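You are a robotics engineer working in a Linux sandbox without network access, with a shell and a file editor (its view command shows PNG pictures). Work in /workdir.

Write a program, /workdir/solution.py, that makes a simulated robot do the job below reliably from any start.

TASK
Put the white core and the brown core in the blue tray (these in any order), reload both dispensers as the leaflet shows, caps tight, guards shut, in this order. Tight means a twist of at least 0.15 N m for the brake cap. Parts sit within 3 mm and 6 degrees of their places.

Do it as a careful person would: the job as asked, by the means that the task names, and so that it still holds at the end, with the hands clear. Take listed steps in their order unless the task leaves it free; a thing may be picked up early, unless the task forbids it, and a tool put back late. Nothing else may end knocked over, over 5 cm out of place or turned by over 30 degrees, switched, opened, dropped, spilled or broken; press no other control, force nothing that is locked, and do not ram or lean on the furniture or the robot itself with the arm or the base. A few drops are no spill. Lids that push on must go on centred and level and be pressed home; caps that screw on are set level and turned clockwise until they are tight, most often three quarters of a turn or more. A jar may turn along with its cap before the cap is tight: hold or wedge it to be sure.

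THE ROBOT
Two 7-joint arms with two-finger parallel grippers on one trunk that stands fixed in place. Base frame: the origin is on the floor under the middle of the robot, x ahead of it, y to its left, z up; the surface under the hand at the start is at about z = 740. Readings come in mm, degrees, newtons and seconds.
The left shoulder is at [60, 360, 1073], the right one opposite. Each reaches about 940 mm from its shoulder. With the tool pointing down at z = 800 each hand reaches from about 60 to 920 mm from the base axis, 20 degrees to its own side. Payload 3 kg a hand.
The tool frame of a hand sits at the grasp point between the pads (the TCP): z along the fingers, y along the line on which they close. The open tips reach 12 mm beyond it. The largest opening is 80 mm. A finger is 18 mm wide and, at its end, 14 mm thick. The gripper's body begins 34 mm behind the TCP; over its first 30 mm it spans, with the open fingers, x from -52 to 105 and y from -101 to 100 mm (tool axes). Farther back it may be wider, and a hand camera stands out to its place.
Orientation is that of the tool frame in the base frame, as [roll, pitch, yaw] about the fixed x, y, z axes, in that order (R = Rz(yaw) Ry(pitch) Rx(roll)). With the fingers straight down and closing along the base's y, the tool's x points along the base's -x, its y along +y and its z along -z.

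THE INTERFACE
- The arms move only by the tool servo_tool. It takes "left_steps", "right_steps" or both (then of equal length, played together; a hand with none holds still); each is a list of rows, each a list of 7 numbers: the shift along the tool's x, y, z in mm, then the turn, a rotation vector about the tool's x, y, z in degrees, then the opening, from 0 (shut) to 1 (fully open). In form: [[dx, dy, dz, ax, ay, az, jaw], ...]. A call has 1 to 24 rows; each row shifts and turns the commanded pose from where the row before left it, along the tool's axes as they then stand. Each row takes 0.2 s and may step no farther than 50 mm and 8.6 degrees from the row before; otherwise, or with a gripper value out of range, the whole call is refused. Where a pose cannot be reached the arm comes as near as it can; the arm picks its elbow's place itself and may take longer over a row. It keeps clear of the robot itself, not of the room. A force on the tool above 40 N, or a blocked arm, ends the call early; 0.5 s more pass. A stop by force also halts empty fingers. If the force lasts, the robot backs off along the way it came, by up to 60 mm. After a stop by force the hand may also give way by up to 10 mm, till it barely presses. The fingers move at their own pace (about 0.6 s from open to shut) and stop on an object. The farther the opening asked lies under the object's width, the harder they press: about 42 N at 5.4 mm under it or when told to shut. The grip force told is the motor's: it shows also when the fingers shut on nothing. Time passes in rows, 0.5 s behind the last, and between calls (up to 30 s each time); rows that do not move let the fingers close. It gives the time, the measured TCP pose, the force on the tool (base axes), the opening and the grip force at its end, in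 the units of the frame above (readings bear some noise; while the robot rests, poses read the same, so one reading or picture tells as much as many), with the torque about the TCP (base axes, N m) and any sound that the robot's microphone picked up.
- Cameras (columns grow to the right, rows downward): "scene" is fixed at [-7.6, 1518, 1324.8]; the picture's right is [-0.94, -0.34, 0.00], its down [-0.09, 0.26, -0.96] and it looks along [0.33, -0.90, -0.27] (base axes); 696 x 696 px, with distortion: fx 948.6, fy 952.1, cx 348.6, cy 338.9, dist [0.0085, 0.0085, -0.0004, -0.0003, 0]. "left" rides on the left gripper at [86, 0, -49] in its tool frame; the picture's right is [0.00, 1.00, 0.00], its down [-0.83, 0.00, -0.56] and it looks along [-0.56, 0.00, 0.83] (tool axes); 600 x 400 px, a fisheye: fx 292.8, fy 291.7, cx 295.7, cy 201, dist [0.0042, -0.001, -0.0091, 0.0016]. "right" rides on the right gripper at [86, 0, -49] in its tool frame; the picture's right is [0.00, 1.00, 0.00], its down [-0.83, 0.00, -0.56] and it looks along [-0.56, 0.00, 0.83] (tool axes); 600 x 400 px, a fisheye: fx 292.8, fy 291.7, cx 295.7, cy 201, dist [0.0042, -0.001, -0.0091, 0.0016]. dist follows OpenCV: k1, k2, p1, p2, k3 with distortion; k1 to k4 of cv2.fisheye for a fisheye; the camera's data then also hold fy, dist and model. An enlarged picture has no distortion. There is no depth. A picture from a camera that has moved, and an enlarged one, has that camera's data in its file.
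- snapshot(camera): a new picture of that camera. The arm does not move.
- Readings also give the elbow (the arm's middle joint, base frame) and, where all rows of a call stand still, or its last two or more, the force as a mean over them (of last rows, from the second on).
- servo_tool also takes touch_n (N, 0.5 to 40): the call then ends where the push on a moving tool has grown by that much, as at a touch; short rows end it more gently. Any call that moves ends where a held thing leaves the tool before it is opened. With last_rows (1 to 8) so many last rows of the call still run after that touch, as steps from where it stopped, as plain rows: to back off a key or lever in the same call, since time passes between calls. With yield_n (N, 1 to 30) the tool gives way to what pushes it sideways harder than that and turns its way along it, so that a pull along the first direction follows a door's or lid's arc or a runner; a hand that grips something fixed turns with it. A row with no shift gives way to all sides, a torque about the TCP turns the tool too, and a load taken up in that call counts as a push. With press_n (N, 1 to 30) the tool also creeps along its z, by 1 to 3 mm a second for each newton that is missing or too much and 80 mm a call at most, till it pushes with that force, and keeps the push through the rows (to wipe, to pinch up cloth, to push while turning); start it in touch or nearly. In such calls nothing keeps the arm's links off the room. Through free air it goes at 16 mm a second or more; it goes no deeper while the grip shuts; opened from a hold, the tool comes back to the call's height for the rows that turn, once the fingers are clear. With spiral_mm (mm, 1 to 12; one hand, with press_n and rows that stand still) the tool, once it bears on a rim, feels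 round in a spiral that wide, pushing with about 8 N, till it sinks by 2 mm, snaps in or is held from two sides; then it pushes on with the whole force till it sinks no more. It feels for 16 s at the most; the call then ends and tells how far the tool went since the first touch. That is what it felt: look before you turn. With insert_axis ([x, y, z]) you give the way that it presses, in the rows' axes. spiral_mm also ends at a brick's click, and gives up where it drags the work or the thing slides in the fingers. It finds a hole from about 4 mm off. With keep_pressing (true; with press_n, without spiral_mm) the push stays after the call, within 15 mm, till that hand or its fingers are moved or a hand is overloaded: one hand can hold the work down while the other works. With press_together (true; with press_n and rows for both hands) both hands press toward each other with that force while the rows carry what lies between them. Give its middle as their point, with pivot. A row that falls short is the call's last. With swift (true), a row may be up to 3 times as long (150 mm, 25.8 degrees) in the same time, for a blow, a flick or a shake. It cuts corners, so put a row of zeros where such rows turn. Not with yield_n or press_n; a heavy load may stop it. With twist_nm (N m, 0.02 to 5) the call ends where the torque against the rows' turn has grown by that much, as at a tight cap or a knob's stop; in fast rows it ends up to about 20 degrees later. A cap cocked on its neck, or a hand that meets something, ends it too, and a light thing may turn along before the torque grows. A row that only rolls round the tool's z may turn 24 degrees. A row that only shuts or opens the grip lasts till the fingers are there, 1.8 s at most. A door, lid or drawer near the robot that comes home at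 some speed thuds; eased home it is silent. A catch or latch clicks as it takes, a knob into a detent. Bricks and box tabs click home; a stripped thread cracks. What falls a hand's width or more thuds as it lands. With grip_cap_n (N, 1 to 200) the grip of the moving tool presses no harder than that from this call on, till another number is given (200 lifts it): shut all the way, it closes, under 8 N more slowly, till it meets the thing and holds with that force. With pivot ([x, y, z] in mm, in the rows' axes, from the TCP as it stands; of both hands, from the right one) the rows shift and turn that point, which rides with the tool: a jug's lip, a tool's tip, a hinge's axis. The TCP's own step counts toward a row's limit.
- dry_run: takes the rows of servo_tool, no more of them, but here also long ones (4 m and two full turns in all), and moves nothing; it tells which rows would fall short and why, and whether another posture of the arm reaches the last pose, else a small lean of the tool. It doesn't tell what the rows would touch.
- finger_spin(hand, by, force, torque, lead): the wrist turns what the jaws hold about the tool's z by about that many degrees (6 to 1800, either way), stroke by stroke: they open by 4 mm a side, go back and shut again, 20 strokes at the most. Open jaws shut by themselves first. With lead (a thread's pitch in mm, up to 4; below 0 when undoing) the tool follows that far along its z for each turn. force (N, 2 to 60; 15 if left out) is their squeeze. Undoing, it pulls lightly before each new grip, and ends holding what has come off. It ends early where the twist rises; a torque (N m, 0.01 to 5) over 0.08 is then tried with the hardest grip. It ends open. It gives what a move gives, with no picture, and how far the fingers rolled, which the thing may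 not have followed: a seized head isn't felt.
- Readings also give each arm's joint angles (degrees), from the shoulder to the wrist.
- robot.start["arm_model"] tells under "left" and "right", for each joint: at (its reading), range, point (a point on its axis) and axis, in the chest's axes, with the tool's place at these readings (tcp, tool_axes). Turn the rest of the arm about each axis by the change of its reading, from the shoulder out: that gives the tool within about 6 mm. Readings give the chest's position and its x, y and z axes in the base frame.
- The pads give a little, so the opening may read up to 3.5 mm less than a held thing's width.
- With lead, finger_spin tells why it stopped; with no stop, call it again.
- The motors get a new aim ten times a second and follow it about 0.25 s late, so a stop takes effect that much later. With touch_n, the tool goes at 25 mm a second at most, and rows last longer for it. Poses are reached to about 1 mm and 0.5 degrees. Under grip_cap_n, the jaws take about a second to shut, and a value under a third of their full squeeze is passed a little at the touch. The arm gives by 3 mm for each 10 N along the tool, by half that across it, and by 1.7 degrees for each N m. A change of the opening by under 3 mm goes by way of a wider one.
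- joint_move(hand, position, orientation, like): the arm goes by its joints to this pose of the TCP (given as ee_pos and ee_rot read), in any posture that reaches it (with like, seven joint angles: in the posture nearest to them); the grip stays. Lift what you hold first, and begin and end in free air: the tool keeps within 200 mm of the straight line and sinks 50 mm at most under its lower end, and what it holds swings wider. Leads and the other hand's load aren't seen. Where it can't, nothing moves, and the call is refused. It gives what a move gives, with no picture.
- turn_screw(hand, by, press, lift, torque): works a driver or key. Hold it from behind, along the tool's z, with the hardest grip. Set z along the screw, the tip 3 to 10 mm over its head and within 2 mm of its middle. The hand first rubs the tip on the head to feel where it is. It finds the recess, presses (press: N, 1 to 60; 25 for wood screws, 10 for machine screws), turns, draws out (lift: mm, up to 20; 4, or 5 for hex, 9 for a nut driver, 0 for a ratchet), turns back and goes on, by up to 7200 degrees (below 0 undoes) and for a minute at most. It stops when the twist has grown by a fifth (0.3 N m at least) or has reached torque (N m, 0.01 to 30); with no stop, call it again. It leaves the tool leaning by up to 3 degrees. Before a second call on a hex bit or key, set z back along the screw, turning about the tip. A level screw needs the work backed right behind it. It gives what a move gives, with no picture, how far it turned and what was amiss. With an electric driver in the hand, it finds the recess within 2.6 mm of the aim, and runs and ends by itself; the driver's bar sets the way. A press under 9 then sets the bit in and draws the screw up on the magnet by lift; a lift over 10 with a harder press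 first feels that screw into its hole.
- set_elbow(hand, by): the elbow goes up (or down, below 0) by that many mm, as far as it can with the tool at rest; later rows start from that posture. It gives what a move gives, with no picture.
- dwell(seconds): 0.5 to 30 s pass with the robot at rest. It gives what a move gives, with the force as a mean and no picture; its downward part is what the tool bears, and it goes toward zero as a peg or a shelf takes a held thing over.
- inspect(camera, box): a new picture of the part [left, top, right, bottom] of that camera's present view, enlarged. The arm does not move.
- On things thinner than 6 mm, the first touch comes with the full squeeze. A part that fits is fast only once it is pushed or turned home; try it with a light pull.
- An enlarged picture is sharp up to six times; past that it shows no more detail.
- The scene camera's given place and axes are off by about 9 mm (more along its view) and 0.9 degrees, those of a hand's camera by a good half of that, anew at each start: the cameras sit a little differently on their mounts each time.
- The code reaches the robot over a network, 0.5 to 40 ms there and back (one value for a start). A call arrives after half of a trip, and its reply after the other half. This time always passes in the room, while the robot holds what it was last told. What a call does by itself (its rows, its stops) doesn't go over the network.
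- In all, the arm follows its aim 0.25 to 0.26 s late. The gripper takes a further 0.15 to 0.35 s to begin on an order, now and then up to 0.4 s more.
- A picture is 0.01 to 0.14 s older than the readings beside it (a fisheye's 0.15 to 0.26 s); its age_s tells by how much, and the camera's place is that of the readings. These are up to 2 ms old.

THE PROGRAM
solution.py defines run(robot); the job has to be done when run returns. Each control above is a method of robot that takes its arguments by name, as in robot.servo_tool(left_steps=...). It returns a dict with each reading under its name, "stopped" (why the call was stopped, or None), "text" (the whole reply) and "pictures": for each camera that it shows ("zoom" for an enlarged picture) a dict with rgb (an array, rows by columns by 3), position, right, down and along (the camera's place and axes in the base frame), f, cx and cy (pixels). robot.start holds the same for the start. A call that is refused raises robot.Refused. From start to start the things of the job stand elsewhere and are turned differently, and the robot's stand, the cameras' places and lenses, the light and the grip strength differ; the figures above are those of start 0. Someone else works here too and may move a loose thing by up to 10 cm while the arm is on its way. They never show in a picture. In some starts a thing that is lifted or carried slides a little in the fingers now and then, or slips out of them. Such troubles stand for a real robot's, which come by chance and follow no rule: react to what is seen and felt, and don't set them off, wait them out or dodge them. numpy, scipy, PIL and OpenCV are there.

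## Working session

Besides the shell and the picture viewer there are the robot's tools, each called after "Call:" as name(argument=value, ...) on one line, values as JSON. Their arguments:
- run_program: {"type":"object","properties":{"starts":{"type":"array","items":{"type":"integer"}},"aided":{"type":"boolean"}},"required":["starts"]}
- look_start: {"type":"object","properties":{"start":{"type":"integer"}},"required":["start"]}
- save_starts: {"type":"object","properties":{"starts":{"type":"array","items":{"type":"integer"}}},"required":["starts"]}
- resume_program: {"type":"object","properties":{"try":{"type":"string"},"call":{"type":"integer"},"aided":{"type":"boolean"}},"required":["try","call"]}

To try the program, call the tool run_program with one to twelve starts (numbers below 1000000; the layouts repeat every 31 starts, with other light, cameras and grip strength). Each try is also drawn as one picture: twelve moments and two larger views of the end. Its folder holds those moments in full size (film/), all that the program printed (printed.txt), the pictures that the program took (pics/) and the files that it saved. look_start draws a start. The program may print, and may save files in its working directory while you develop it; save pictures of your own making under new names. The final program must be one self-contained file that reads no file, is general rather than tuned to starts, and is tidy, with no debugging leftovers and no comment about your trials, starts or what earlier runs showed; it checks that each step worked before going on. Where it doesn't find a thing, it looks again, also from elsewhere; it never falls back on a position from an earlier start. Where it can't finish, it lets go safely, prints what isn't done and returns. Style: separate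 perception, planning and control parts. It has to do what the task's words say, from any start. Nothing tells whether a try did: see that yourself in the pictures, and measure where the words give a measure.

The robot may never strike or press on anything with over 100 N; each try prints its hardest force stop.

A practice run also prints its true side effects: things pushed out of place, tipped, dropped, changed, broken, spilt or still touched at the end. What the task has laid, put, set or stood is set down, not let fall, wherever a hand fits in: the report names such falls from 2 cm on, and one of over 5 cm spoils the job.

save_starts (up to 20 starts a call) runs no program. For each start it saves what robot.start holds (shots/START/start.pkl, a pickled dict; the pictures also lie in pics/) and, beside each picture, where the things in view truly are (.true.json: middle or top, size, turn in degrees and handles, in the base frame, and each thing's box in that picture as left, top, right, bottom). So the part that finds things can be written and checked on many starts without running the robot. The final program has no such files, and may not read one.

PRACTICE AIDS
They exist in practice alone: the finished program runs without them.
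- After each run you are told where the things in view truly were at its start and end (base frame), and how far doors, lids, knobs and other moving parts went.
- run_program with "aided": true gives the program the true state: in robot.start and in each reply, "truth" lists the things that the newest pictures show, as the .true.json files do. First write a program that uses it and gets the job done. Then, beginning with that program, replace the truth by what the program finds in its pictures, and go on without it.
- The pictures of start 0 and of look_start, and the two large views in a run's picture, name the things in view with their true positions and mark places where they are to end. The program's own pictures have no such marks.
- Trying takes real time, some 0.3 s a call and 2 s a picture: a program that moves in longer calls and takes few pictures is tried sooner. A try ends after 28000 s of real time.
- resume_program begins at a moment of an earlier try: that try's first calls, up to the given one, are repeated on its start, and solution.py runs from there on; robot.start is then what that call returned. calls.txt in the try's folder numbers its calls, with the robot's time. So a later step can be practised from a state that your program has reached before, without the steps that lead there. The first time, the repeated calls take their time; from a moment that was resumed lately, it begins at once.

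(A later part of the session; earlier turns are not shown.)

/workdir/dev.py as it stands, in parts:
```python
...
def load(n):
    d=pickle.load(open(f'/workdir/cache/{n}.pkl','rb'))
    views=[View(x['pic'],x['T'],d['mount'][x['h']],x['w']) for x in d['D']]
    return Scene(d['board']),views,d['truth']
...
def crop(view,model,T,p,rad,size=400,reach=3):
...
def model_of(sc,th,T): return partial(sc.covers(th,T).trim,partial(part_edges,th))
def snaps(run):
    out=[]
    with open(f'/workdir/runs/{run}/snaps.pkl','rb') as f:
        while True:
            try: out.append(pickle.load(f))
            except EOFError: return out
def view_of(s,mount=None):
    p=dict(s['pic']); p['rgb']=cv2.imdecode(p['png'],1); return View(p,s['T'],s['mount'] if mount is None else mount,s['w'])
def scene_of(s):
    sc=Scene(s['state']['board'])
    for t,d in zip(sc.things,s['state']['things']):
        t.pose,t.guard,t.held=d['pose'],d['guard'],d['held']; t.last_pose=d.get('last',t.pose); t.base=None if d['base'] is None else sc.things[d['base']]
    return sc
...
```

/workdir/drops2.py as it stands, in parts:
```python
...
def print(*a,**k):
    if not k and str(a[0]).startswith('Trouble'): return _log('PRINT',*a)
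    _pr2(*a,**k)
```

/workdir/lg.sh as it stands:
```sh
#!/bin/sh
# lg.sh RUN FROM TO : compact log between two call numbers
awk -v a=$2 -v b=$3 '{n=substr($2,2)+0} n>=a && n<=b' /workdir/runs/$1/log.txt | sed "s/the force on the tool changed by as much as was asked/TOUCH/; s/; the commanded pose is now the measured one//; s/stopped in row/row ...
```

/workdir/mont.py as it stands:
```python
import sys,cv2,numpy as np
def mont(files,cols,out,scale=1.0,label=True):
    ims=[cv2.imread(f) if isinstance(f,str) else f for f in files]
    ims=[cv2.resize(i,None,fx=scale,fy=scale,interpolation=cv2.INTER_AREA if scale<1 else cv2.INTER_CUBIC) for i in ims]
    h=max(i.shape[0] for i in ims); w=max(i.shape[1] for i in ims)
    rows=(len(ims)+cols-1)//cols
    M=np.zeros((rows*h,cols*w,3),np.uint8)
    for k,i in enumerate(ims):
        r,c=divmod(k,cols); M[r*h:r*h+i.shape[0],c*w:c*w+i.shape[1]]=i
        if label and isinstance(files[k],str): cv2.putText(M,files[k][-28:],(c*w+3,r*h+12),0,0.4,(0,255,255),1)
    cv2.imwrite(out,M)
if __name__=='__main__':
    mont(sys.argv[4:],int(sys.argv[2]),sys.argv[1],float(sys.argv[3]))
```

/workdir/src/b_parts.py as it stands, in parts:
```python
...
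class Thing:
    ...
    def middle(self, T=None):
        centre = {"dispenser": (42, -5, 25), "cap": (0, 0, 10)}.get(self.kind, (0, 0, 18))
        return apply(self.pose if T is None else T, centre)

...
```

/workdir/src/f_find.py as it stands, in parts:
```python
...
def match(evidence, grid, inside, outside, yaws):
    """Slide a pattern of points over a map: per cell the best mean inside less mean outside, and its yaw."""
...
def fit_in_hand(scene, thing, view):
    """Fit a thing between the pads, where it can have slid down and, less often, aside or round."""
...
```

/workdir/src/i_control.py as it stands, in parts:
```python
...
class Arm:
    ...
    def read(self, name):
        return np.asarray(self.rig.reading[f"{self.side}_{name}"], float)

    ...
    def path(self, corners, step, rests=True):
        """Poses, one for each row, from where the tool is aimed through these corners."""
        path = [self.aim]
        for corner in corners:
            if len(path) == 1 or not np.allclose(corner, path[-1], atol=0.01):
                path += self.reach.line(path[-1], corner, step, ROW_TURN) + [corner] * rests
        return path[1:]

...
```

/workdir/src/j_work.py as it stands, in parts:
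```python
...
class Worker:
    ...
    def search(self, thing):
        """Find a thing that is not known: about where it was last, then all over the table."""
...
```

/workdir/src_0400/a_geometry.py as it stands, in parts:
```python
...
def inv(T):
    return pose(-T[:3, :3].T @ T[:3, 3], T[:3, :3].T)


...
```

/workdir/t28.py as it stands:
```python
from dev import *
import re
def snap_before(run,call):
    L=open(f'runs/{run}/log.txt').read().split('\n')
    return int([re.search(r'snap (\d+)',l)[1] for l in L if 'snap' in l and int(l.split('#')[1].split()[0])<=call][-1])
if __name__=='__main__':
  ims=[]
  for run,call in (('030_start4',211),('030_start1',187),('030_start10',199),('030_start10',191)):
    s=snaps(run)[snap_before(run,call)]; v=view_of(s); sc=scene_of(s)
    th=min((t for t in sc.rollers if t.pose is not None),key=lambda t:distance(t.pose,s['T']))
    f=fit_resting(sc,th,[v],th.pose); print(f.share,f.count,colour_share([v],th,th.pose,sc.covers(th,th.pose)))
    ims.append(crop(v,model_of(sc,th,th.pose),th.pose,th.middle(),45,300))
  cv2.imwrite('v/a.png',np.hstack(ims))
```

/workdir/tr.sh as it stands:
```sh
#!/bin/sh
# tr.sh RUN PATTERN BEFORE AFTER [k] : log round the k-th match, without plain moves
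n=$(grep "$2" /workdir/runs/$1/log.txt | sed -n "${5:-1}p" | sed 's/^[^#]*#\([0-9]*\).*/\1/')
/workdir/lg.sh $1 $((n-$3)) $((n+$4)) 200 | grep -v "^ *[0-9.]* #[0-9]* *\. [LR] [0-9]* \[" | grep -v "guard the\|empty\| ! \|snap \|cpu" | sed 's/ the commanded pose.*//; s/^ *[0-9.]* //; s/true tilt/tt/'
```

Call:
run_program(starts=[0,1,7,9,10,19,22,23,24,26], aided=true)

```text
start 0: the program ran to its end; ended at 1347 s after 666 calls; force stops 0; side effects: none; picture: runs/038_start0/film.png
truly, at the start (base frame, mm): white core middle [520.0, 263.0, 770.0], turned -128.0 degrees; scrap tray top [644.0, -443.0, 744.0], turned -86.0 degrees; brown core middle [441.0, -454.0, 770.0], turned -81.0 degrees; orange hand dispenser middle [496.0, 302.0, 770.0], turned 32.0 degrees; pressure roller middle [562.0, 32.0, 748.0], turned 88.0 degrees; yellow refill roll middle [504.0, -150.0, 757.0], turned 90.0 degrees; teal hand dispenser middle [434.0, -409.0, 770.0], turned 9.0 degrees; pressure roller middle [459.0, -239.0, 772.0], turned -68.0 degrees; red refill roll middle [485.0, 11.0, 757.0], turned -81.0 degrees; brake cap middle [823.0, 240.0, 751.0], turned 174.0 degrees; brake cap middle [684.0, 218.0, 751.0], turned 122.0 degrees; teal hand dispenser guard middle [506.0, -345.0, 770.0], turned to 70.0 degrees (shut 14.0, open 70.0); blue tray middle [644.0, -443.0, 755.0], turned -86.0 degrees; orange hand dispenser guard middle [539.0, 389.0, 770.0], turned to 70.0 degrees (shut 14.0, open 70.0); leaflet middle [890.0, -83.0, 873.0], turned -90.0 degrees
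truly, at the end (base frame, mm): white core middle [641.0, -396.0, 762.0], turned 162.0 degrees; scrap tray top [644.0, -443.0, 744.0], turned -86.0 degrees; brown core middle [648.0, -491.0, 762.0], turned -24.0 degrees; orange hand dispenser middle [687.0, 55.0, 782.0], turned -91.0 degrees; pressure roller middle [729.0, -131.0, 781.0], turned -32.0 degrees; yellow refill roll middle [642.0, 56.0, 781.0], turned -42.0 degrees; teal hand dispenser middle [688.0, -135.0, 782.0], turned -90.0 degrees; pressure roller middle [729.0, 58.0, 781.0], turned -51.0 degrees; red refill roll middle [642.0, -134.0, 781.0], turned -83.0 degrees; brake cap middle [642.0, 56.0, 810.0], turned 162.0 degrees; brake cap middle [643.0, -135.0, 810.0], turned 57.0 degrees; blue tray middle [644.0, -443.0, 755.0], turned -86.0 degrees
truly, parts that move: teal hand dispenser guard turns from 14 (shut) to 70 (open) degrees: 70 at the start, 6.5 to 71.2 on the way, 6.5 at the end; orange hand dispenser guard turns from 14 (shut) to 70 (open) degrees: 70 at the start, 6.9 to 75.8 on the way, 6.9 at the end; light switch rocker turns from -7 (shut) to 7 (open) degrees: 7 at the start, 7 to 7 on the way, 7 at the end
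All done.
time 1347 calls 666 pictures 107

start 1: the program ran to its end; ended at 1650 s after 834 calls; force stops 0; side effects: none; picture: runs/038_start1/film.png
truly, at the start (base frame, mm): white core middle [548.0, 379.0, 770.0], turned 132.0 degrees; scrap tray top [846.0, -281.0, 744.0], turned -89.0 degrees; brown core middle [645.0, -232.0, 770.0], turned 52.0 degrees; orange hand dispenser middle [590.0, 396.0, 771.0], turned -67.0 degrees; pressure roller middle [688.0, -36.0, 770.0], turned 143.0 degrees; yellow refill roll middle [534.0, 16.0, 757.0], turned 97.0 degrees; teal hand dispenser middle [618.0, -267.0, 770.0], turned 142.0 degrees; pressure roller middle [473.0, -241.0, 758.0], turned -148.0 degrees; red refill roll middle [537.0, 197.0, 757.0], turned -173.0 degrees; brake cap middle [771.0, 490.0, 751.0], turned -81.0 degrees; brake cap middle [890.0, 376.0, 751.0], turned -92.0 degrees; teal hand dispenser guard middle [521.0, -257.0, 770.0], turned to 70.0 degrees (shut 14.0, open 70.0); orange hand dispenser guard middle [669.0, 341.0, 771.0], turned to 70.0 degrees (shut 14.0, open 70.0)
truly, at the end (base frame, mm): white core middle [844.0, -328.0, 762.0], turned 47.0 degrees; scrap tray top [846.0, -281.0, 744.0], turned -89.0 degrees; brown core middle [845.0, -232.0, 762.0], turned -147.0 degrees; orange hand dispenser middle [738.0, 205.0, 782.0], turned -90.0 degrees; pressure roller middle [760.0, 50.0, 760.0], turned -114.0 degrees; yellow refill roll middle [692.0, 205.0, 781.0], turned -28.0 degrees; teal hand dispenser middle [737.0, 15.0, 782.0], turned -91.0 degrees; pressure roller middle [779.0, 209.0, 781.0], turned -134.0 degrees; red refill roll middle [692.0, 15.0, 781.0], turned 69.0 degrees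; brake cap middle [693.0, 205.0, 810.0], turned -83.0 degrees; brake cap middle [692.0, 15.0, 810.0], turned -104.0 degrees; end stop middle [685.0, -610.0, 773.0], turned -90.0 degrees; steel roller middle [560.0, -750.0, 763.0], turned 0.0 degrees; steel roller middle [610.0, -750.0, 763.0], turned 0.0 degrees
truly, parts that move: teal hand dispenser guard turns from 14 (shut) to 70 (open) degrees: 70 at the start, 7 to 70 on the way, 7 at the end; orange hand dispenser guard turns from 14 (shut) to 70 (open) degrees: 70 at the start, 6.6 to 72.7 on the way, 6.6 at the end; light switch rocker turns from -7 (shut) to 7 (open) degrees: 7 at the start, 7 to 7 on the way, 7 at the end
SKIP stuck the black roller
All done.
time 1650 calls 834 pictures 137

start 7: the program ran to its end; ended at 1122 s after 571 calls; force stops 0; side effects: none; picture: runs/038_start7/film.png
truly, at the start (base frame, mm): white core middle [600.0, 537.0, 770.0], turned 113.0 degrees; scrap tray top [842.0, -268.0, 744.0], turned -86.0 degrees; brown core middle [602.0, -262.0, 770.0], turned -86.0 degrees; orange hand dispenser middle [645.0, 539.0, 770.0], turned -87.0 degrees; pressure roller middle [782.0, 140.0, 770.0], turned -91.0 degrees; yellow refill roll middle [516.0, 27.0, 757.0], turned 92.0 degrees; teal hand dispenser middle [600.0, -217.0, 770.0], turned 4.0 degrees; pressure roller middle [606.0, 79.0, 758.0], turned -102.0 degrees; red refill roll middle [549.0, 195.0, 757.0], turned -104.0 degrees; brake cap middle [805.0, 418.0, 751.0], turned 22.0 degrees; brake cap middle [551.0, 356.0, 751.0], turned -27.0 degrees; teal hand dispenser guard middle [678.0, -160.0, 770.0], turned to 70.0 degrees (shut 14.0, open 70.0); orange hand dispenser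 guard middle [700.0, 459.0, 770.0], turned to 70.0 degrees (shut 14.0, open 70.0); blue tray middle [842.0, -268.0, 755.0], turned -86.0 degrees
truly, at the end (base frame, mm): white core middle [844.0, -315.0, 762.0], turned -77.0 degrees; scrap tray top [842.0, -268.0, 744.0], turned -86.0 degrees; brown core middle [839.0, -219.0, 762.0], turned -33.0 degrees; orange hand dispenser middle [738.0, 255.0, 782.0], turned -90.0 degrees; pressure roller middle [779.0, 259.0, 781.0], turned -149.0 degrees; yellow refill roll middle [692.0, 254.0, 781.0], turned -89.0 degrees; teal hand dispenser middle [738.0, 65.0, 782.0], turned -91.0 degrees; pressure roller middle [780.0, 68.0, 781.0], turned -167.0 degrees; red refill roll middle [693.0, 65.0, 781.0], turned 44.0 degrees; brake cap middle [693.0, 255.0, 810.0], turned 12.0 degrees; brake cap middle [693.0, 65.0, 810.0], turned -37.0 degrees; steel roller middle [560.0, -700.0, 763.0], turned 0.0 degrees; end stop middle [685.0, -560.0, 773.0], turned -90.0 degrees; steel roller middle [610.0, -700.0, 763.0], turned 0.0 degrees; steel roller middle [660.0, -700.0, 763.0], turned 0.0 degrees
truly, parts that move: teal hand dispenser guard turns from 14 (shut) to 70 (open) degrees: 70 at the start, 5.8 to 70.1 on the way, 5.8 at the end; orange hand dispenser guard turns from 14 (shut) to 70 (open) degrees: 70 at the start, 6.7 to 75.3 on the way, 6.7 at the end; light switch rocker turns from -7 (shut) to 7 (open) degrees: 7 at the start, 7 to 7 on the way, 7 at the end
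All done.
time 1122 calls 571 pictures 85

start 9: the program ran to its end; ended at 1444 s after 724 calls; force stops 0; side effects: none; picture: runs/038_start9/film.png
truly, at the start (base frame, mm): white core middle [542.0, 331.0, 770.0], turned 53.0 degrees; scrap tray top [815.0, -398.0, 744.0], turned -98.0 degrees; brown core middle [571.0, -383.0, 770.0], turned -153.0 degrees; orange hand dispenser middle [566.0, 294.0, 770.0], turned -147.0 degrees; pressure roller middle [717.0, 44.0, 770.0], turned 37.0 degrees; yellow refill roll middle [564.0, -124.0, 757.0], turned 54.0 degrees; teal hand dispenser middle [611.0, -362.0, 770.0], turned -63.0 degrees; pressure roller middle [773.0, -35.0, 770.0], turned 20.0 degrees; red refill roll middle [524.0, 73.0, 757.0], turned 118.0 degrees; brake cap middle [897.0, 326.0, 751.0], turned 134.0 degrees; brake cap middle [748.0, 304.0, 751.0], turned 90.0 degrees; orange hand dispenser guard middle [526.0, 206.0, 770.0], turned to 70.0 degrees (shut 14.0, open 70.0); teal hand dispenser guard middle [694.0, -412.0, 770.0], turned to 70.0 degrees (shut 14.0, open 70.0)
truly, at the end (base frame, mm): white core middle [809.0, -447.0, 762.0], turned -100.0 degrees; scrap tray top [815.0, -398.0, 744.0], turned -98.0 degrees; brown core middle [821.0, -350.0, 762.0], turned -40.0 degrees; orange hand dispenser middle [737.0, 104.0, 782.0], turned -90.0 degrees; pressure roller middle [779.0, 109.0, 781.0], turned -29.0 degrees; yellow refill roll middle [692.0, 104.0, 781.0], turned -82.0 degrees; teal hand dispenser middle [739.0, -85.0, 782.0], turned -90.0 degrees; pressure roller middle [781.0, -81.0, 781.0], turned 176.0 degrees; red refill roll middle [694.0, -85.0, 781.0], turned -65.0 degrees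; brake cap middle [692.0, 105.0, 810.0], turned 163.0 degrees; brake cap middle [694.0, -85.0, 810.0], turned 64.0 degrees
truly, parts that move: orange hand dispenser guard turns from 14 (shut) to 70 (open) degrees: 70 at the start, 6.1 to 88 on the way, 6.1 at the end; teal hand dispenser guard turns from 14 (shut) to 70 (open) degrees: 70 at the start, 7.3 to 70.9 on the way, 7.3 at the end
All done.
time 1444 calls 724 pictures 113

start 10: the program ran to its end; ended at 1158 s after 584 calls; force stops 0; side effects: none; picture: runs/038_start10/film.png
truly, at the start (base frame, mm): white core middle [553.0, 476.0, 770.0], turned 169.0 degrees; scrap tray top [822.0, -323.0, 744.0], turned -90.0 degrees; brown core middle [651.0, -234.0, 770.0], turned 109.0 degrees; orange hand dispenser middle [577.0, 515.0, 770.0], turned -31.0 degrees; pressure roller middle [607.0, -150.0, 748.0], turned -157.0 degrees; yellow refill roll middle [538.0, 14.0, 757.0], turned 89.0 degrees; teal hand dispenser middle [666.0, -277.0, 770.0], turned -161.0 degrees; pressure roller middle [732.0, -11.0, 770.0], turned -127.0 degrees; red refill roll middle [551.0, 316.0, 757.0], turned 94.0 degrees; brake cap middle [730.0, 435.0, 751.0], turned -3.0 degrees; brake cap middle [889.0, 391.0, 751.0], turned 79.0 degrees; teal hand dispenser guard middle [605.0, -352.0, 770.0], turned to 70.0 degrees (shut 14.0, open 70.0); blue tray middle [822.0, -323.0, 755.0], turned -90.0 degrees; orange hand dispenser guard middle [673.0, 517.0, 770.0], turned to 70.0 degrees (shut 14.0, open 70.0); leaflet middle [944.0, 70.0, 873.0], turned -90.0 degrees; end stop middle [685.0, -610.0, 773.0], turned -90.0 degrees
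truly, at the end (base frame, mm): white core middle [822.0, -275.0, 762.0], turned 45.0 degrees; scrap tray top [822.0, -323.0, 744.0], turned -90.0 degrees; brown core middle [822.0, -372.0, 762.0], turned 125.0 degrees; orange hand dispenser middle [738.0, 206.0, 782.0], turned -90.0 degrees; pressure roller middle [780.0, 210.0, 781.0], turned -35.0 degrees; yellow refill roll middle [693.0, 207.0, 781.0], turned -86.0 degrees; teal hand dispenser middle [738.0, 15.0, 782.0], turned -91.0 degrees; pressure roller middle [780.0, 19.0, 781.0], turned 177.0 degrees; red refill roll middle [693.0, 15.0, 781.0], turned 28.0 degrees; brake cap middle [693.0, 16.0, 810.0], turned -15.0 degrees; brake cap middle [925.0, 344.0, 751.0], turned 79.0 degrees; steel roller middle [560.0, -750.0, 763.0], turned 0.0 degrees; end stop middle [685.0, -610.0, 773.0], turned -90.0 degrees; steel roller middle [610.0, -750.0, 763.0], turned 0.0 degrees
truly, parts that move: teal hand dispenser guard turns from 14 (shut) to 70 (open) degrees: 70 at the start, 7 to 70 on the way, 7 at the end; orange hand dispenser guard turns from 14 (shut) to 70 (open) degrees: 70 at the start, 6.2 to 70.2 on the way, 6.2 at the end; light switch rocker turns from -7 (shut) to 7 (open) degrees: 7 at the start, 7 to 7 on the way, 7 at the end
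SKIP stuck the grey cap
All done.
time 1158 calls 584 pictures 94

start 19: the program ran to its end; ended at 1566 s after 776 calls; force stops 0; side effects: none; picture: runs/038_start19/film.png
truly, at the start (base frame, mm): white core middle [437.0, 262.0, 770.0], turned 161.0 degrees; scrap tray top [702.0, -410.0, 744.0], turned -83.0 degrees; brown core middle [405.0, -327.0, 770.0], turned 172.0 degrees; orange hand dispenser middle [465.0, 297.0, 770.0], turned -39.0 degrees; pressure roller middle [467.0, -197.0, 758.0], turned 14.0 degrees; yellow refill roll middle [392.0, -86.0, 757.0], turned 88.0 degrees; teal hand dispenser middle [450.0, -333.0, 770.0], turned -98.0 degrees; pressure roller middle [403.0, -223.0, 772.0], turned -139.0 degrees; red refill roll middle [397.0, 55.0, 757.0], turned -87.0 degrees; brake cap middle [790.0, 336.0, 751.0], turned 170.0 degrees; brake cap middle [624.0, 262.0, 751.0], turned 79.0 degrees; orange hand dispenser guard middle [561.0, 286.0, 770.0], turned to 70.0 degrees (shut 14.0, open 70.0); teal hand dispenser guard middle [489.0, -422.0, 770.0], turned to 70.0 degrees (shut 14.0, open 70.0); blue tray middle [702.0, -410.0, 755.0], turned -83.0 degrees; leaflet middle [794.0, -30.0, 873.0], turned -90.0 degrees
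truly, at the end (base frame, mm): 
truly, parts that move: orange hand dispenser guard turns from 14 (shut) to 70 (open) degrees: 70 at the start, 69.8 to 78.9 on the way, 78.8 at the end; teal hand dispenser guard turns from 14 (shut) to 70 (open) degrees: 70 at the start, 70 to 70.9 on the way, 70.2 at the end; door lever turns from 0 (shut) to 40 (open) degrees: -0 at the start, -0 to -0 on the way, -0 at the end
SKIP stuck the black roller
SKIP stuck the grey cap
All done.
time 1566 calls 776 pictures 139

start 22: the program ran to its end; ended at 1290 s after 669 calls; force stops 0; side effects: none; picture: runs/038_start22/film.png
truly, at the start (base frame, mm): white core middle [546.0, 339.0, 770.0], turned -112.0 degrees; scrap tray top [826.0, -400.0, 744.0], turned -117.0 degrees; brown core middle [501.0, -310.0, 770.0], turned -178.0 degrees; orange hand dispenser middle [512.0, 370.0, 770.0], turned 48.0 degrees; pressure roller middle [570.0, -383.0, 758.0], turned 159.0 degrees; yellow refill roll middle [487.0, -125.0, 757.0], turned 116.0 degrees; teal hand dispenser middle [546.0, -309.0, 770.0], turned -88.0 degrees; pressure roller middle [609.0, -70.0, 770.0], turned -69.0 degrees; red refill roll middle [506.0, 140.0, 757.0], turned -133.0 degrees; brake cap middle [787.0, 365.0, 751.0], turned 115.0 degrees; brake cap middle [669.0, 289.0, 751.0], turned 3.0 degrees; teal hand dispenser guard middle [600.0, -389.0, 770.0], turned to 70.0 degrees (shut 14.0, open 70.0); orange hand dispenser guard middle [530.0, 465.0, 770.0], turned to 70.0 degrees (shut 14.0, open 70.0); leaflet middle [895.0, -20.0, 873.0], turned -90.0 degrees; blue tray middle [826.0, -400.0, 755.0], turned -117.0 degrees
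truly, at the end (base frame, mm): white core middle [847.0, -355.0, 762.0], turned -142.0 degrees; scrap tray top [826.0, -400.0, 744.0], turned -117.0 degrees; brown core middle [804.0, -442.0, 762.0], turned -176.0 degrees; orange hand dispenser middle [688.0, 105.0, 782.0], turned -91.0 degrees; pressure roller middle [730.0, 108.0, 781.0], turned -108.0 degrees; yellow refill roll middle [643.0, 106.0, 781.0], turned 101.0 degrees; teal hand dispenser middle [687.0, -84.0, 782.0], turned -90.0 degrees; pressure roller middle [730.0, -81.0, 781.0], turned 53.0 degrees; red refill roll middle [643.0, -84.0, 781.0], turned -136.0 degrees; brake cap middle [643.0, 106.0, 810.0], turned 102.0 degrees; brake cap middle [642.0, -84.0, 810.0], turned -8.0 degrees; end stop middle [635.0, -710.0, 773.0], turned -90.0 degrees
truly, parts that move: teal hand dispenser guard turns from 14 (shut) to 70 (open) degrees: 70 at the start, 5.3 to 70 on the way, 5.3 at the end; orange hand dispenser guard turns from 14 (shut) to 70 (open) degrees: 70 at the start, 6.6 to 74.1 on the way, 6.6 at the end; light switch rocker turns from -7 (shut) to 7 (open) degrees: 7 at the start, 7 to 7 on the way, 7 at the end; door lever turns from 0 (shut) to 40 (open) degrees: -0 at the start, -0 to -0 on the way, -0 at the end
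All done.
time 1290 calls 669 pictures 102

start 23: the program ran to its end; ended at 1154 s after 553 calls; force stops 0; side effects: none; picture: runs/038_start23/film.png
truly, at the start (base frame, mm): white core middle [515.0, 344.0, 770.0], turned -159.0 degrees; scrap tray top [758.0, -381.0, 744.0], turned -88.0 degrees; brown core middle [489.0, -319.0, 770.0], turned 179.0 degrees; orange hand dispenser middle [514.0, 389.0, 770.0], turned 1.0 degrees; pressure roller middle [676.0, -71.0, 770.0], turned -79.0 degrees; yellow refill roll middle [467.0, -123.0, 757.0], turned -54.0 degrees; teal hand dispenser middle [534.0, -320.0, 770.0], turned -91.0 degrees; pressure roller middle [478.0, -400.0, 758.0], turned 99.0 degrees; red refill roll middle [520.0, 159.0, 757.0], turned 139.0 degrees; brake cap middle [839.0, 389.0, 751.0], turned -122.0 degrees; brake cap middle [703.0, 272.0, 751.0], turned 77.0 degrees; orange hand dispenser guard middle [595.0, 442.0, 770.0], turned to 70.0 degrees (shut 14.0, open 70.0); teal hand dispenser guard middle [584.0, -402.0, 770.0], turned to 70.0 degrees (shut 14.0, open 70.0); blue tray middle [758.0, -381.0, 755.0], turned -88.0 degrees
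truly, at the end (base frame, mm): white core middle [757.0, -334.0, 762.0], turned -44.0 degrees; scrap tray top [758.0, -381.0, 744.0], turned -88.0 degrees; brown core middle [760.0, -429.0, 762.0], turned -82.0 degrees; orange hand dispenser middle [688.0, 105.0, 782.0], turned -91.0 degrees; pressure roller middle [731.0, -58.0, 762.0], turned -153.0 degrees; yellow refill roll middle [643.0, 105.0, 781.0], turned 127.0 degrees; teal hand dispenser middle [687.0, -85.0, 782.0], turned -91.0 degrees; pressure roller middle [706.0, 81.0, 765.0], turned -160.0 degrees; red refill roll middle [642.0, -85.0, 781.0], turned 133.0 degrees; brake cap middle [643.0, 106.0, 810.0], turned -132.0 degrees; brake cap middle [642.0, -85.0, 810.0], turned 65.0 degrees; end stop middle [635.0, -710.0, 773.0], turned -90.0 degrees
truly, parts that move: orange hand dispenser guard turns from 14 (shut) to 70 (open) degrees: 70 at the start, 7.2 to 70.5 on the way, 7.3 at the end; teal hand dispenser guard turns from 14 (shut) to 70 (open) degrees: 70 at the start, 4.9 to 70.7 on the way, 4.9 at the end; light switch rocker turns from -7 (shut) to 7 (open) degrees: 7 at the start, 7 to 7 on the way, 7 at the end; door lever turns from 0 (shut) to 40 (open) degrees: -0 at the start, -0 to -0 on the way, -0 at the end
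SKIP stuck the black roller
SKIP stuck the black roller
All done.
time 1154 calls 553 pictures 89

start 24: the program ran to its end; ended at 1065 s after 542 calls; force stops 0; side effects: none; picture: runs/038_start24/film.png
truly, at the start (base frame, mm): white core middle [593.0, 357.0, 770.0], turned 179.0 degrees; scrap tray top [697.0, -364.0, 744.0], turned -89.0 degrees; brown core middle [563.0, -349.0, 770.0], turned -2.0 degrees; orange hand dispenser middle [609.0, 399.0, 770.0], turned -21.0 degrees; pressure roller middle [696.0, -150.0, 770.0], turned -121.0 degrees; yellow refill roll middle [494.0, -54.0, 757.0], turned 87.0 degrees; teal hand dispenser middle [518.0, -348.0, 770.0], turned 88.0 degrees; pressure roller middle [542.0, 50.0, 758.0], turned -155.0 degrees; red refill roll middle [500.0, 189.0, 757.0], turned -47.0 degrees; brake cap middle [804.0, 431.0, 751.0], turned -97.0 degrees; brake cap middle [762.0, 315.0, 751.0], turned 80.0 degrees; teal hand dispenser guard middle [469.0, -264.0, 770.0], turned to 70.0 degrees (shut 14.0, open 70.0); orange hand dispenser guard middle [704.0, 417.0, 770.0], turned to 70.0 degrees (shut 14.0, open 70.0); blue tray middle [697.0, -364.0, 755.0], turned -89.0 degrees
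truly, at the end (base frame, mm): white core middle [694.0, -318.0, 762.0], turned -158.0 degrees; scrap tray top [697.0, -364.0, 744.0], turned -89.0 degrees; brown core middle [698.0, -412.0, 762.0], turned -41.0 degrees; orange hand dispenser middle [688.0, 154.0, 782.0], turned -90.0 degrees; pressure roller middle [729.0, -30.0, 781.0], turned -107.0 degrees; yellow refill roll middle [643.0, 154.0, 781.0], turned -59.0 degrees; teal hand dispenser middle [687.0, -35.0, 782.0], turned -89.0 degrees; pressure roller middle [730.0, 158.0, 781.0], turned 150.0 degrees; red refill roll middle [642.0, -37.0, 781.0], turned -70.0 degrees; brake cap middle [643.0, 154.0, 810.0], turned -106.0 degrees; brake cap middle [642.0, -36.0, 810.0], turned 63.0 degrees; end stop middle [635.0, -660.0, 773.0], turned -90.0 degrees; steel roller middle [510.0, -800.0, 763.0], turned 0.0 degrees; blue tray middle [697.0, -364.0, 755.0], turned -89.0 degrees
truly, parts that move: teal hand dispenser guard turns from 14 (shut) to 70 (open) degrees: 70 at the start, 8 to 70.3 on the way, 8 at the end; orange hand dispenser guard turns from 14 (shut) to 70 (open) degrees: 70 at the start, 7.4 to 70.5 on the way, 7.4 at the end
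All done.
time 1065 calls 542 pictures 81

start 26: the program ran to its end; ended at 1632 s after 801 calls; force stops 0; side effects: none; picture: runs/038_start26/film.png
truly, at the start (base frame, mm): white core middle [520.0, 370.0, 770.0], turned 108.0 degrees; scrap tray top [845.0, -386.0, 744.0], turned -77.0 degrees; brown core middle [492.0, -324.0, 770.0], turned 135.0 degrees; orange hand dispenser middle [565.0, 368.0, 770.0], turned -92.0 degrees; pressure roller middle [700.0, -101.0, 770.0], turned -4.0 degrees; yellow refill roll middle [450.0, -82.0, 757.0], turned -59.0 degrees; teal hand dispenser middle [524.0, -356.0, 770.0], turned -135.0 degrees; pressure roller middle [649.0, -289.0, 758.0], turned 99.0 degrees; red refill roll middle [489.0, 100.0, 757.0], turned 88.0 degrees; brake cap middle [878.0, 335.0, 751.0], turned 166.0 degrees; brake cap middle [735.0, 280.0, 751.0], turned -171.0 degrees; orange hand dispenser guard middle [613.0, 284.0, 770.0], turned to 70.0 degrees (shut 14.0, open 70.0); teal hand dispenser guard middle [502.0, -450.0, 770.0], turned to 70.0 degrees (shut 14.0, open 70.0); blue tray middle [845.0, -386.0, 755.0], turned -77.0 degrees
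truly, at the end (base frame, mm): white core middle [833.0, -340.0, 762.0], turned 83.0 degrees; scrap tray top [845.0, -386.0, 744.0], turned -77.0 degrees; brown core middle [854.0, -434.0, 762.0], turned 50.0 degrees; orange hand dispenser middle [688.0, 105.0, 782.0], turned -91.0 degrees; pressure roller middle [729.0, -81.0, 781.0], turned 98.0 degrees; yellow refill roll middle [643.0, 106.0, 781.0], turned 82.0 degrees; teal hand dispenser middle [688.0, -85.0, 782.0], turned -90.0 degrees; pressure roller middle [730.0, 108.0, 781.0], turned -161.0 degrees; red refill roll middle [643.0, -85.0, 781.0], turned 83.0 degrees; brake cap middle [736.0, 195.0, 761.0], turned 25.0 degrees; brake cap middle [643.0, 105.0, 810.0], turned 168.0 degrees; end stop middle [635.0, -710.0, 773.0], turned -90.0 degrees
truly, parts that move: orange hand dispenser guard turns from 14 (shut) to 70 (open) degrees: 70 at the start, 6.6 to 89.8 on the way, 6.6 at the end; teal hand dispenser guard turns from 14 (shut) to 70 (open) degrees: 70 at the start, 6.7 to 70.3 on the way, 6.7 at the end; door lever turns from 0 (shut) to 40 (open) degrees: -0 at the start, -0 to -0 on the way, -0 at the end
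SKIP stuck the grey cap
All done.
time 1632 calls 801 pictures 140
```

```bash
cd /workdir; cat > ev.sh <<'E'
#!/bin/sh
# ev.sh RUN... : drops and troubles
for r in "$@"; do echo "== $r"; grep "DROP\|PRINT Trouble\|SKIP\|Stopped\|make_room\|Traceback\|Error" /workdir/runs/$r/log.txt | grep -v "Trouble: e\(the\|mul\)\| ! \|\. [LR] " | sed 's/^ *[0-9.]* //; s/PRINT Trouble://; s/  */ /g; s/the //g; s/\[.*\]//' | cut -c1-60 | tr '\n' ';'; echo; done
E
chmod +x ev.sh; ./ev.sh $(ls runs | grep ^038)
```

```text
== 038_start0
#63 DROP white core ;#86 DROP white core ;#147 DROP teal dispenser ;#167 DROP teal dispenser ;#211 DROP orange dispenser ;#229 things are not where they were;#265 things are not where they were;#282 DROP black roller ;#381 DROP yellow roll ;#401 DROP yellow roll ;#450 DROP grey cap ;#472 DROP grey cap ;#562 DROP grey cap ;
== 038_start1
#64 DROP white core ;#113 DROP brown core ;#179 DROP teal dispenser ;#226 DROP orange dispenser ;#271 DROP black roller ;#324 > make_room black roller its place on pin;#324 no hand can get at it;#333 > make_room black roller its place on pin;#333 no hand can get at it;#343 > make_room black roller its place on pin;#343 no hand can get at it;#353 > make_room black roller its place on pin;#353 SKIP black roller;#353 no hand can get at it;#361 DROP black roller ;#411 DROP red roll ;#456 DROP yellow roll ;#492 orange dispenser has left its nest;#508 things are not where they were;#520 things are not where they were;#614 DROP grey cap ;#709 DROP grey cap ;#730 it slipped out of fingers;
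== 038_start10
#111 DROP brown core ;#151 DROP black roller ;#173 DROP black roller ;#293 DROP black roller ;#347 DROP red roll ;#394 DROP yellow roll ;#508 DROP grey cap ;#525 things are not where they were;#535 > make_room grey cap its place on stud;#535 no hand can get at it;#546 > make_room grey cap its place on stud;#546 no hand can get at it;#557 > make_room grey cap its place on stud;#557 SKIP grey cap;#557 no hand can get at it;
== 038_start19
#65 DROP white core ;#129 DROP teal dispenser ;#202 DROP black roller ;#214 > make_room black roller its place on pin;#219 things are not where they were;#228 > make_room black roller its place on pin;#231 things are not where they were;#249 DROP black roller ;#261 > make_room black roller its place on pin;#266 things are not where they were;#278 > make_room black roller its place on pin;#304 SKIP black roller;#304 things are not where they were;#314 DROP black roller ;#360 DROP red roll ;#408 DROP yellow roll ;#440 DROP yellow roll ;#493 DROP orange dispenser ;#540 DROP grey cap ;#563 left arm fell short;#585 fingers did not shut on it;#674 DROP grey cap ;#694 fingers did not shut on it;#712 fingers did not shut on it;#731 fingers did not shut on it;#749 SKIP grey cap;#749 fingers did not shut on it;
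== 038_start22
#87 DROP white core ;#107 DROP white core ;#173 DROP black roller ;#219 DROP teal dispenser ;#261 DROP orange dispenser ;#372 DROP red roll ;#395 DROP red roll ;#439 DROP grey cap ;#459 DROP grey cap ;#562 DROP grey cap ;
== 038_start23
#63 DROP white core ;#108 DROP brown core ;#231 DROP black roller ;#243 > make_room black roller its place on pin;#243 no hand can get at it;#253 > make_room black roller its place on pin;#253 no hand can get at it;#263 > make_room black roller its place on pin;#263 no hand can get at it;#273 > make_room black roller its place on pin;#273 SKIP black roller;#273 no hand can get at it;#284 it slipped out of fingers;#294 > make_room black roller its place on pin;#294 no hand can get at it;#304 > make_room black roller its place on pin;#304 no hand can get at it;#314 > make_room black roller its place on pin;#314 no hand can get at it;#324 > make_room black roller its place on pin;#324 SKIP black roller;#324 no hand can get at it;
== 038_start24
#129 DROP teal dispenser ;#149 DROP teal dispenser ;#216 DROP black roller ;#305 DROP yellow roll ;#356 DROP grey cap ;
== 038_start26
#109 DROP black roller ;#199 DROP black roller ;#296 DROP red roll ;#339 DROP yellow roll ;#379 things are not where they were;#397 DROP grey cap ;#431 it hangs askew in fingers;#458 left arm fell short;#498 SKIP grey cap;#498 it does not go into its place on stud;#512 DROP grey cap ;#542 DROP grey cap ;#574 DROP yellow roll ;#589 things are not where they were;#608 DROP orange dispenser ;#645 > make_room black roller its place on pin;#645 no hand can get at it;#655 > make_room black roller its place on pin;#655 no hand can get at it;
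== 038_start7
#65 DROP white core ;#128 DROP teal dispenser ;#154 robot refused (row 1 steps farther than a row can; noth;#199 DROP black roller ;#244 DROP orange dispenser ;#372 DROP yellow roll ;
== 038_start9
#125 DROP black roller ;#189 DROP black roller ;#287 DROP red roll ;#335 DROP yellow roll ;#357 DROP yellow roll ;#404 things are not where they were;#435 > make_room black roller its place on pin;#435 no hand can get at it;#569 DROP grey cap ;#591 it slipped out of fingers;#610 DROP grey cap ;
```

```bash
cd /workdir && cat > t43.py <<'E'
"""t43.py RUN:CALL ... : the three pictures before a call, enlarged round the thing that is sought"""
from t28 import *
rows=[]
for a in sys.argv[1:]:
    run,call,x,y=a.split(':'); S=snaps(run); n=snap_before(run,int(call))
    rows.append(np.hstack([crop(view_of(S[i]),lambda T,v:[],None,np.array([float(x),float(y),765.]),110,380) for i in (n-2,n-1,n)]))
cv2.imwrite('v/a.png',np.vstack(rows))
E
export OMP_NUM_THREADS=1 OPENBLAS_NUM_THREADS=1; python t43.py 038_start1:333:760:50 038_start23:253:731:-58 038_start23:304:706:81; ./tr.sh 038_start1 make_room 60 12 | cut -c1-170; ./tr.sh 038_start23 make_room 2 2;  ./tr.sh 038_start23 make_room 2 2 9
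```

```text
#267 see the black roller: [676.7 -69.5 752. ] yaw 0.0 tilt 0.0 | err [ 0.7 -0.5 -0. ] tt 0 moved [0.7 0.1 0. ]
#270 . L 9 t4 [676.8 -69.7 782. ] [ 179.9 10. -173.9] F [-0.2 0.5 0.2] w 27.4 J [ 57 59 -28] 
#271 DROP the black roller [676.7 -69.5 818.3]
#273 PRINT Trouble: ethe black roller
#284 see the black roller: [675.6 -70.3 752. ] yaw 0.0 tilt 0.0 | err [-0.4 0.7 -0. ] tt 0 
#284 > carry the black roller its place on the pin
#284 > pick the black roller [cost 2.4 spare 50 in 1 open 27]
#289 see the black roller: [675.8 -70.6 752. ] yaw 0.0 tilt 0.0 | err [-0.2 0.4 -0. ] tt 0 moved [ 0.3 -0.3 0. ]
#291 . L 9 t4 [675. -71.3 781. ] [ 179.7 10. -174. ] F [-0.1 -0.5 -0.5] w 27.6 J [ 58 60 -29] 
#293 > set_down left its place on the pin
#296 in hand share 0.88 n 51 moved [ 2.3 -4. -3.1] the black roller: [787.8 4.2 871.5] yaw -65.2 tilt 0.2 | err [ 2.9 -3.9 -3.5] tt 1
#296 see the teal dispenser: [692.4 15.9 752. ] yaw 0.5 tilt 0.0 guard 56 | err [-1.4 0.2 -5. ] tt 0 yaw err 0.5 moved [-0.5 0. 0. ]
#298 . L 5 t4 [775.7 24.2 838.8] [179.6 9.3 126.3] F [-0.5 -0.2 -0.4] w 16.5 J [ 34 58 -15] 
#298 > lower left [cost 0.7 [775.6 24.1 796.3] above 0] its place on the pin
#300 . L 13 t4 [776. 24. 827.] [179.6 9.3 126.3] F [ 0.4 0.3 -0.2] w 16.5 J [ 34 59 -15] row 4 TOUCH;
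#303 . L 13 t4 [776.3 22.1 826.9] [179.6 9.3 126.3] F [0.2 0.2 0. ] w 16.5 J [ 34 59 -15] row 4 TOUCH;
#307 . L 13 t4 [775. 25.1 827. ] [179.6 9.3 126.3] F [-1. 0.2 0.1] w 16.5 J [ 34 58 -15] row 4 TOUCH;
#310 . L 13 t4 [777. 24.2 827.1] [179.6 9.3 126.3] F [ 0.7 -0.4 0.4] w 16.5 J [ 33 59 -14] row 4 TOUCH;
#313 . L 13 t4 [774.1 23. 827. ] [179.6 9.3 126.3] F [-0.3 -0.5 -0.1] w 16.5 J [ 34 58 -14] row 4 TOUCH;
#316 . L 13 t4 [777.1 23. 827.1] [179.6 9.3 126.3] F [-0.2 -1. -0.6] w 16.5 J [ 33 59 -14] row 4 TOUCH;
#319 . L 13 t4 [773.1 25.6 792.5] [179.6 9.3 126.3] F [0.9 0.4 0.8] w 16.5 J [ 33 62 -12] row 13 TOUCH;
#319 = lower True
#324 see the teal dispenser: [696. 14.9 752. ] yaw -0.1 tilt 0.0 guard 56 | err [-0.8 -0.2 -5. ] tt 0 yaw err 0.9 moved [ 3.6 -1. 0. ]
#324 see the black roller: [778.9 42.4 760.5] yaw 144.5 tilt 90.0 | err [ 0.2 -0.2 0.5] tt 90 moved [-0.3 22.2 -3.5]
#324 = set_down True
#324 > carry the black roller its place on the pin
#324 > make_room the black roller its place on the pin
#324 PRINT Trouble: no hand can get at it
#333 see the black roller: [778.9 42.7 760.5] yaw 144.6 tilt 90.0 | err [0.2 0.1 0.5] tt 90 
#333 > carry the black roller its place on the pin
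#333 > make_room the black roller its place on the pin
#333 PRINT Trouble: no hand can get at it
#243 see the black roller: [735.7 -75.3 761.1] yaw 110.5 tilt 90.0 | err [ 0.4 0.5 -3.9] tt 108 
#243 > carry the black roller its place on the pin
#243 > make_room the black roller its place on the pin
#243 PRINT Trouble: no hand can get at it
#294 see the black roller: [709. 56.3 761.1] yaw 90.2 tilt 90.0 | err [-0.1 -0.7 -1.9] tt 79 
#294 > carry the black roller its place on the pin
#294 > make_room the black roller its place on the pin
#294 PRINT Trouble: no hand can get at it
```

View /workdir/v/a.png

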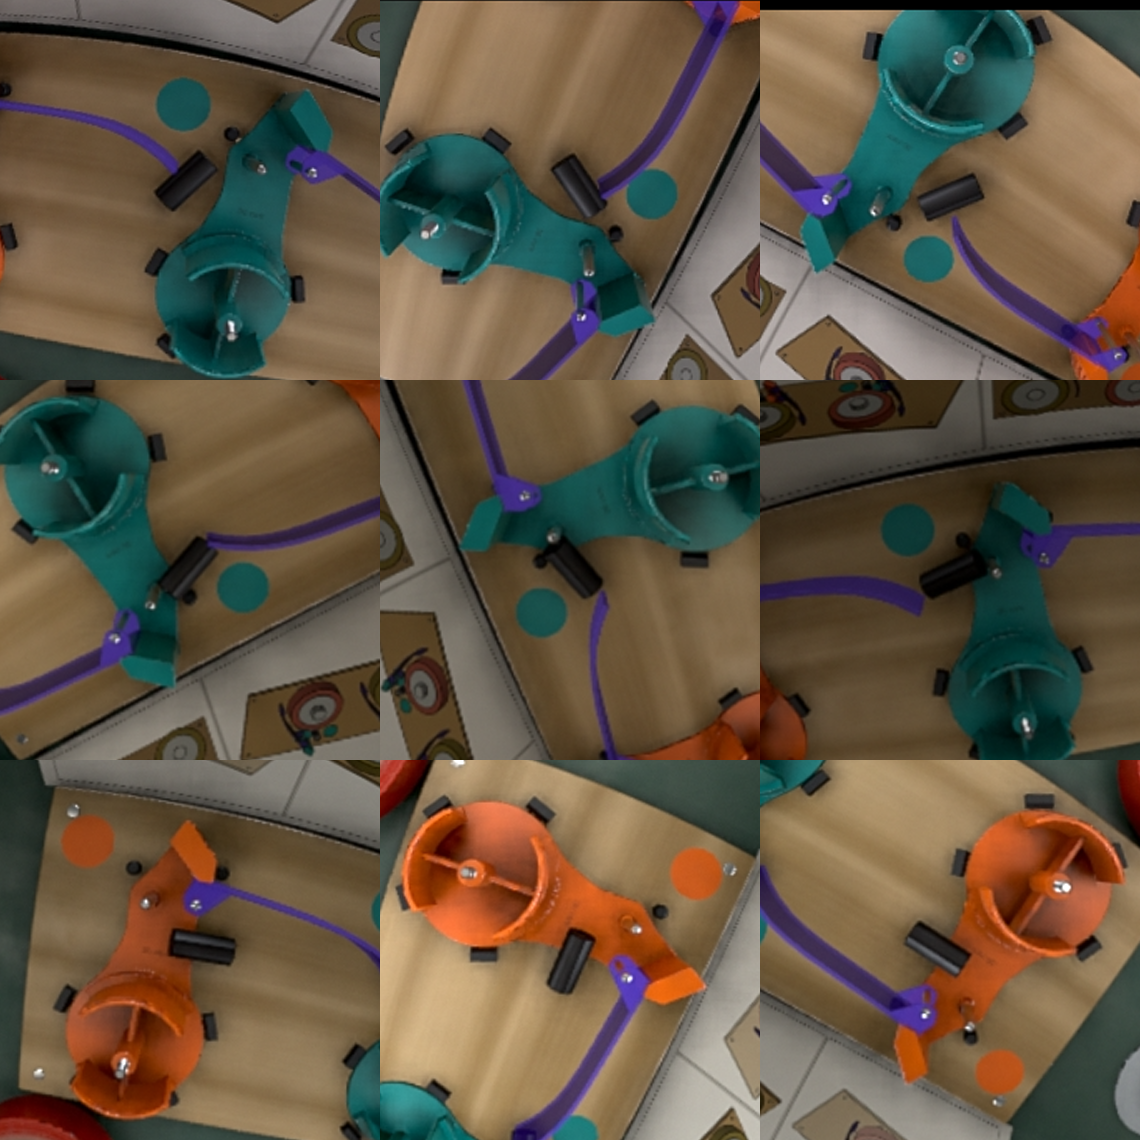

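```bash
cd /workdir && cat > t44.py <<'E'
from t28 import *
run,call=sys.argv[1],int(sys.argv[2])
s=snaps(run)[snap_before(run,call)]; v=view_of(s); sc=scene_of(s); th=next(t for t in sc.things if t.held)
f=fit_in_hand(sc,th,v); print(f.share,f.count,(inv(v.tool)@f.pose)[:3,3],(inv(v.tool)@th.pose)[:3,3])
ims=[crop(v,lambda T,v:[],None,th.middle(),45,420)]+[crop(v,model_of(sc,th,T),T,th.middle(),45,420) for T in (th.pose,f.pose)]
cv2.imwrite('v/a.png',np.hstack(ims))
E
export OMP_NUM_THREADS=1 OPENBLAS_NUM_THREADS=1; python t44.py 038_start1 296; grep -h "in hand" runs/03[3-8]*/log.txt | grep roller | sed 's/.*share/share/; s/the black.*err/err/' | awk '{print}' | python -c "
import sys,re,numpy as np
R=[]
for l in sys.stdin:
    m=re.match(r'share (\S+) n (\d+) moved \[(.*?)\] err \[(.*?)\] true tilt (\S+)',l)
    if m: R.append((float(m[1]),int(m[2]),np.array(m[3].split(),float),np.array(m[4].split(),float),m[5]))
print(len(R))
e=np.array([np.hypot(*r[3][:2]) for r in R]); print(np.percentile(e,[50,75,90,95,100]))
for r in R:
    if np.hypot(*r[3][:2])>1.6 or np.linalg.norm(r[2])>3: print(*r)
"
```

```text
0.8793103448275862 51 [ 0.36  0.44 32.74] [ 4.38  0.55 28.91]
123
[0.94339811 1.50334442 2.86918121 3.45899022 5.42309875]
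0.88 46 [ 2.3  0.  -2.1] [ 2.2 -0.3 -2.2] 0
0.85 50 [-0.1  0.8  3.5] [ 1.5 -2.5 -1.3] 1
0.84 49 [-0.3  0.2  0.5] [ 1.6 -1.9 -1.4] 1
0.95 42 [0.2 0.2 2.9] [ 2.5 -3.  -2.4] 1
0.95 42 [-0.1  0.2  0.1] [ 2.4 -2.5 -2.4] 1
0.96 46 [-0.5  0.9  0.9] [ 1.5 -1.7 -0.8] 1
0.98 43 [0.  0.6 4.4] [ 1.6 -2.1 -2. ] 1
0.97 58 [ 2.7 -0.7 -2. ] [ 2.4 -1.  -2.2] 0
0.84 51 [ 2.6  0.3 -2.6] [ 3.3  0.6 -2.8] 0
0.97 66 [-1.4  3.2  6.4] [ 0.4 -1.  -0.7] 1
0.94 48 [ 5.5  0.4 -4.2] [ 4.3  0.3 -3.7] 0
0.87 45 [ 3.2 -0.1 -3.3] [ 3.3  0.1 -2.2] 0
0.82 45 [ 3.1 -0.  -3.9] [ 3.4 -0.  -3.1] 0
0.8 45 [ 0.4 -0.9 -0.1] [ 0.7 -1.5 -0.7] 1
0.86 55 [-1.2 -1.6 -3.4] [-2.5 -1.  -3.1] 2
1.0 69 [ -0.3   0.2 -10.2] [-0.  -0.2 -0.8] 0
0.8 52 [ 1.8 -1.2 -1.5] [ 1.9 -0.7 -1.5] 0
0.93 81 [ 0.8  0.5 -0. ] [ 0.1  1.6 -0.8] 1
0.9 44 [ 5.7  0.1 -6. ] [ 5.4  0.5 -6.9] 0
0.94 76 [  0.2  -0.4 -11.8] [ 0.9  0.1 -1.2] 1
1.0 48 [-1.6 -0.1 -1.4] [-1.8 -0.6 -0.9] 179
0.99 80 [-0.   1.1 -0.5] [ 0.2  1.8 -0.3] 1
0.92 47 [ 4.1  0.3 -3.3] [ 3.1  0.6 -3.8] 0
0.88 42 [ 2.5 -0.5 -2.8] [ 3.6 -0.5 -2.9] 0
0.87 53 [ 2.9 -0.4 -1.9] [ 2.7 -0.1 -1.9] 1
0.9 47 [ 3.1  0.1 -2.6] [ 1.1 -0.1 -2.4] 0
0.97 60 [ 1.   1.2 -2.9] [-0.5  0.4  0.2] 5
0.93 57 [ 2.7 -4.  -3. ] [ 1.9 -3.3 -2.6] 0
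0.92 56 [-0.   0.2  0.4] [ 1.8 -2.  -3.2] 4
1.0 49 [ 0.7 -0.6 -0.7] [ 1.3 -1.  -0.4] 1
0.91 48 [-2.4 -1.6 -1.7] [-2.1 -2.  -2.2] 0
0.84 46 [ 1.9  0.2 -2. ] [ 2.4  0.5 -1.9] 1
0.88 51 [ 2.3 -4.  -3.1] [ 2.9 -3.9 -3.5] 1
0.9 47 [ 1.9 -0.4 -2.8] [ 2.7 -0.5 -2.4] 1
0.84 48 [ 2.8  0.5 -3.6] [ 2.7  0.1 -2.6] 1
0.9 75 [-0.4  4.9 -1.1] [-0.2  2.4 -1.7] 2
```

View /workdir/v/a.png

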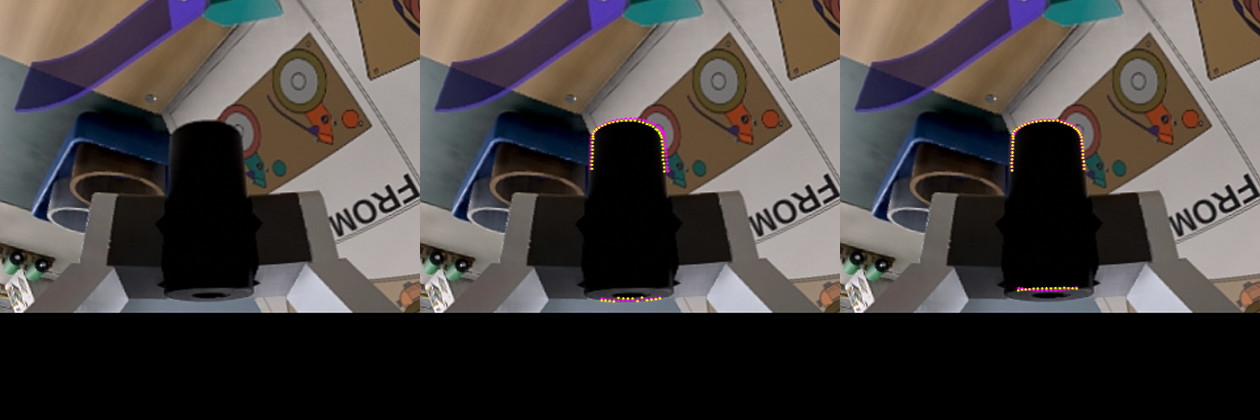

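```bash
cd /workdir && cat > t45.py <<'E'
"""collect in-hand cases"""
from t28 import *
import os
out=[]
for d in sorted(glob.glob('runs/03[2-9]_*')):
    run=d[5:]
    if not os.path.exists(d+'/snaps.pkl'): continue
    L=open(d+'/log.txt').read().split('\n'); S=snaps(run); n=None; hand=False; k=0
    for l in L:
        m=re.search(r'snap (\d+)',l)
        if m: n=int(m[1])
        if '> carry' in l: hand=False; k=0
        if '> pick_lying' in l or '> hand_over' in l: hand=True
        if 'in hand' in l:
            s=S[n]
            if s['truth'] and len(s['state']['things'])==11: out.append(dict(run=run,n=n,s=s,hand=hand,k=k))
            k+=1
pickle.dump(out,open('cache/inhand.pk','wb')); print(len(out))
E
export OMP_NUM_THREADS=1 OPENBLAS_NUM_THREADS=1; python t45.py; cat > t46.py <<'E'
from dev import *
C=pickle.load(open('cache/inhand.pk','rb')); ims=[]; seen=set()
for c in C:
    s=c['s']; sc=scene_of(s); th=next(t for t in sc.things if t.held)
    if th.kind!='roller' or c['run'].split('_')[1] in seen: continue
    seen.add(c['run'].split('_')[1]); v=view_of(s); v.rgb=np.clip(255*(v.rgb/255.)**0.6,0,255)
    ims.append(crop(v,lambda T,v:[],None,th.middle(),30,200))
ims=ims[:24]; cv2.imwrite('v/a.png',np.vstack([np.hstack(ims[i:i+6]) for i in range(0,len(ims)-5,6)]))
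E
python t46.py
```

```text
452
```

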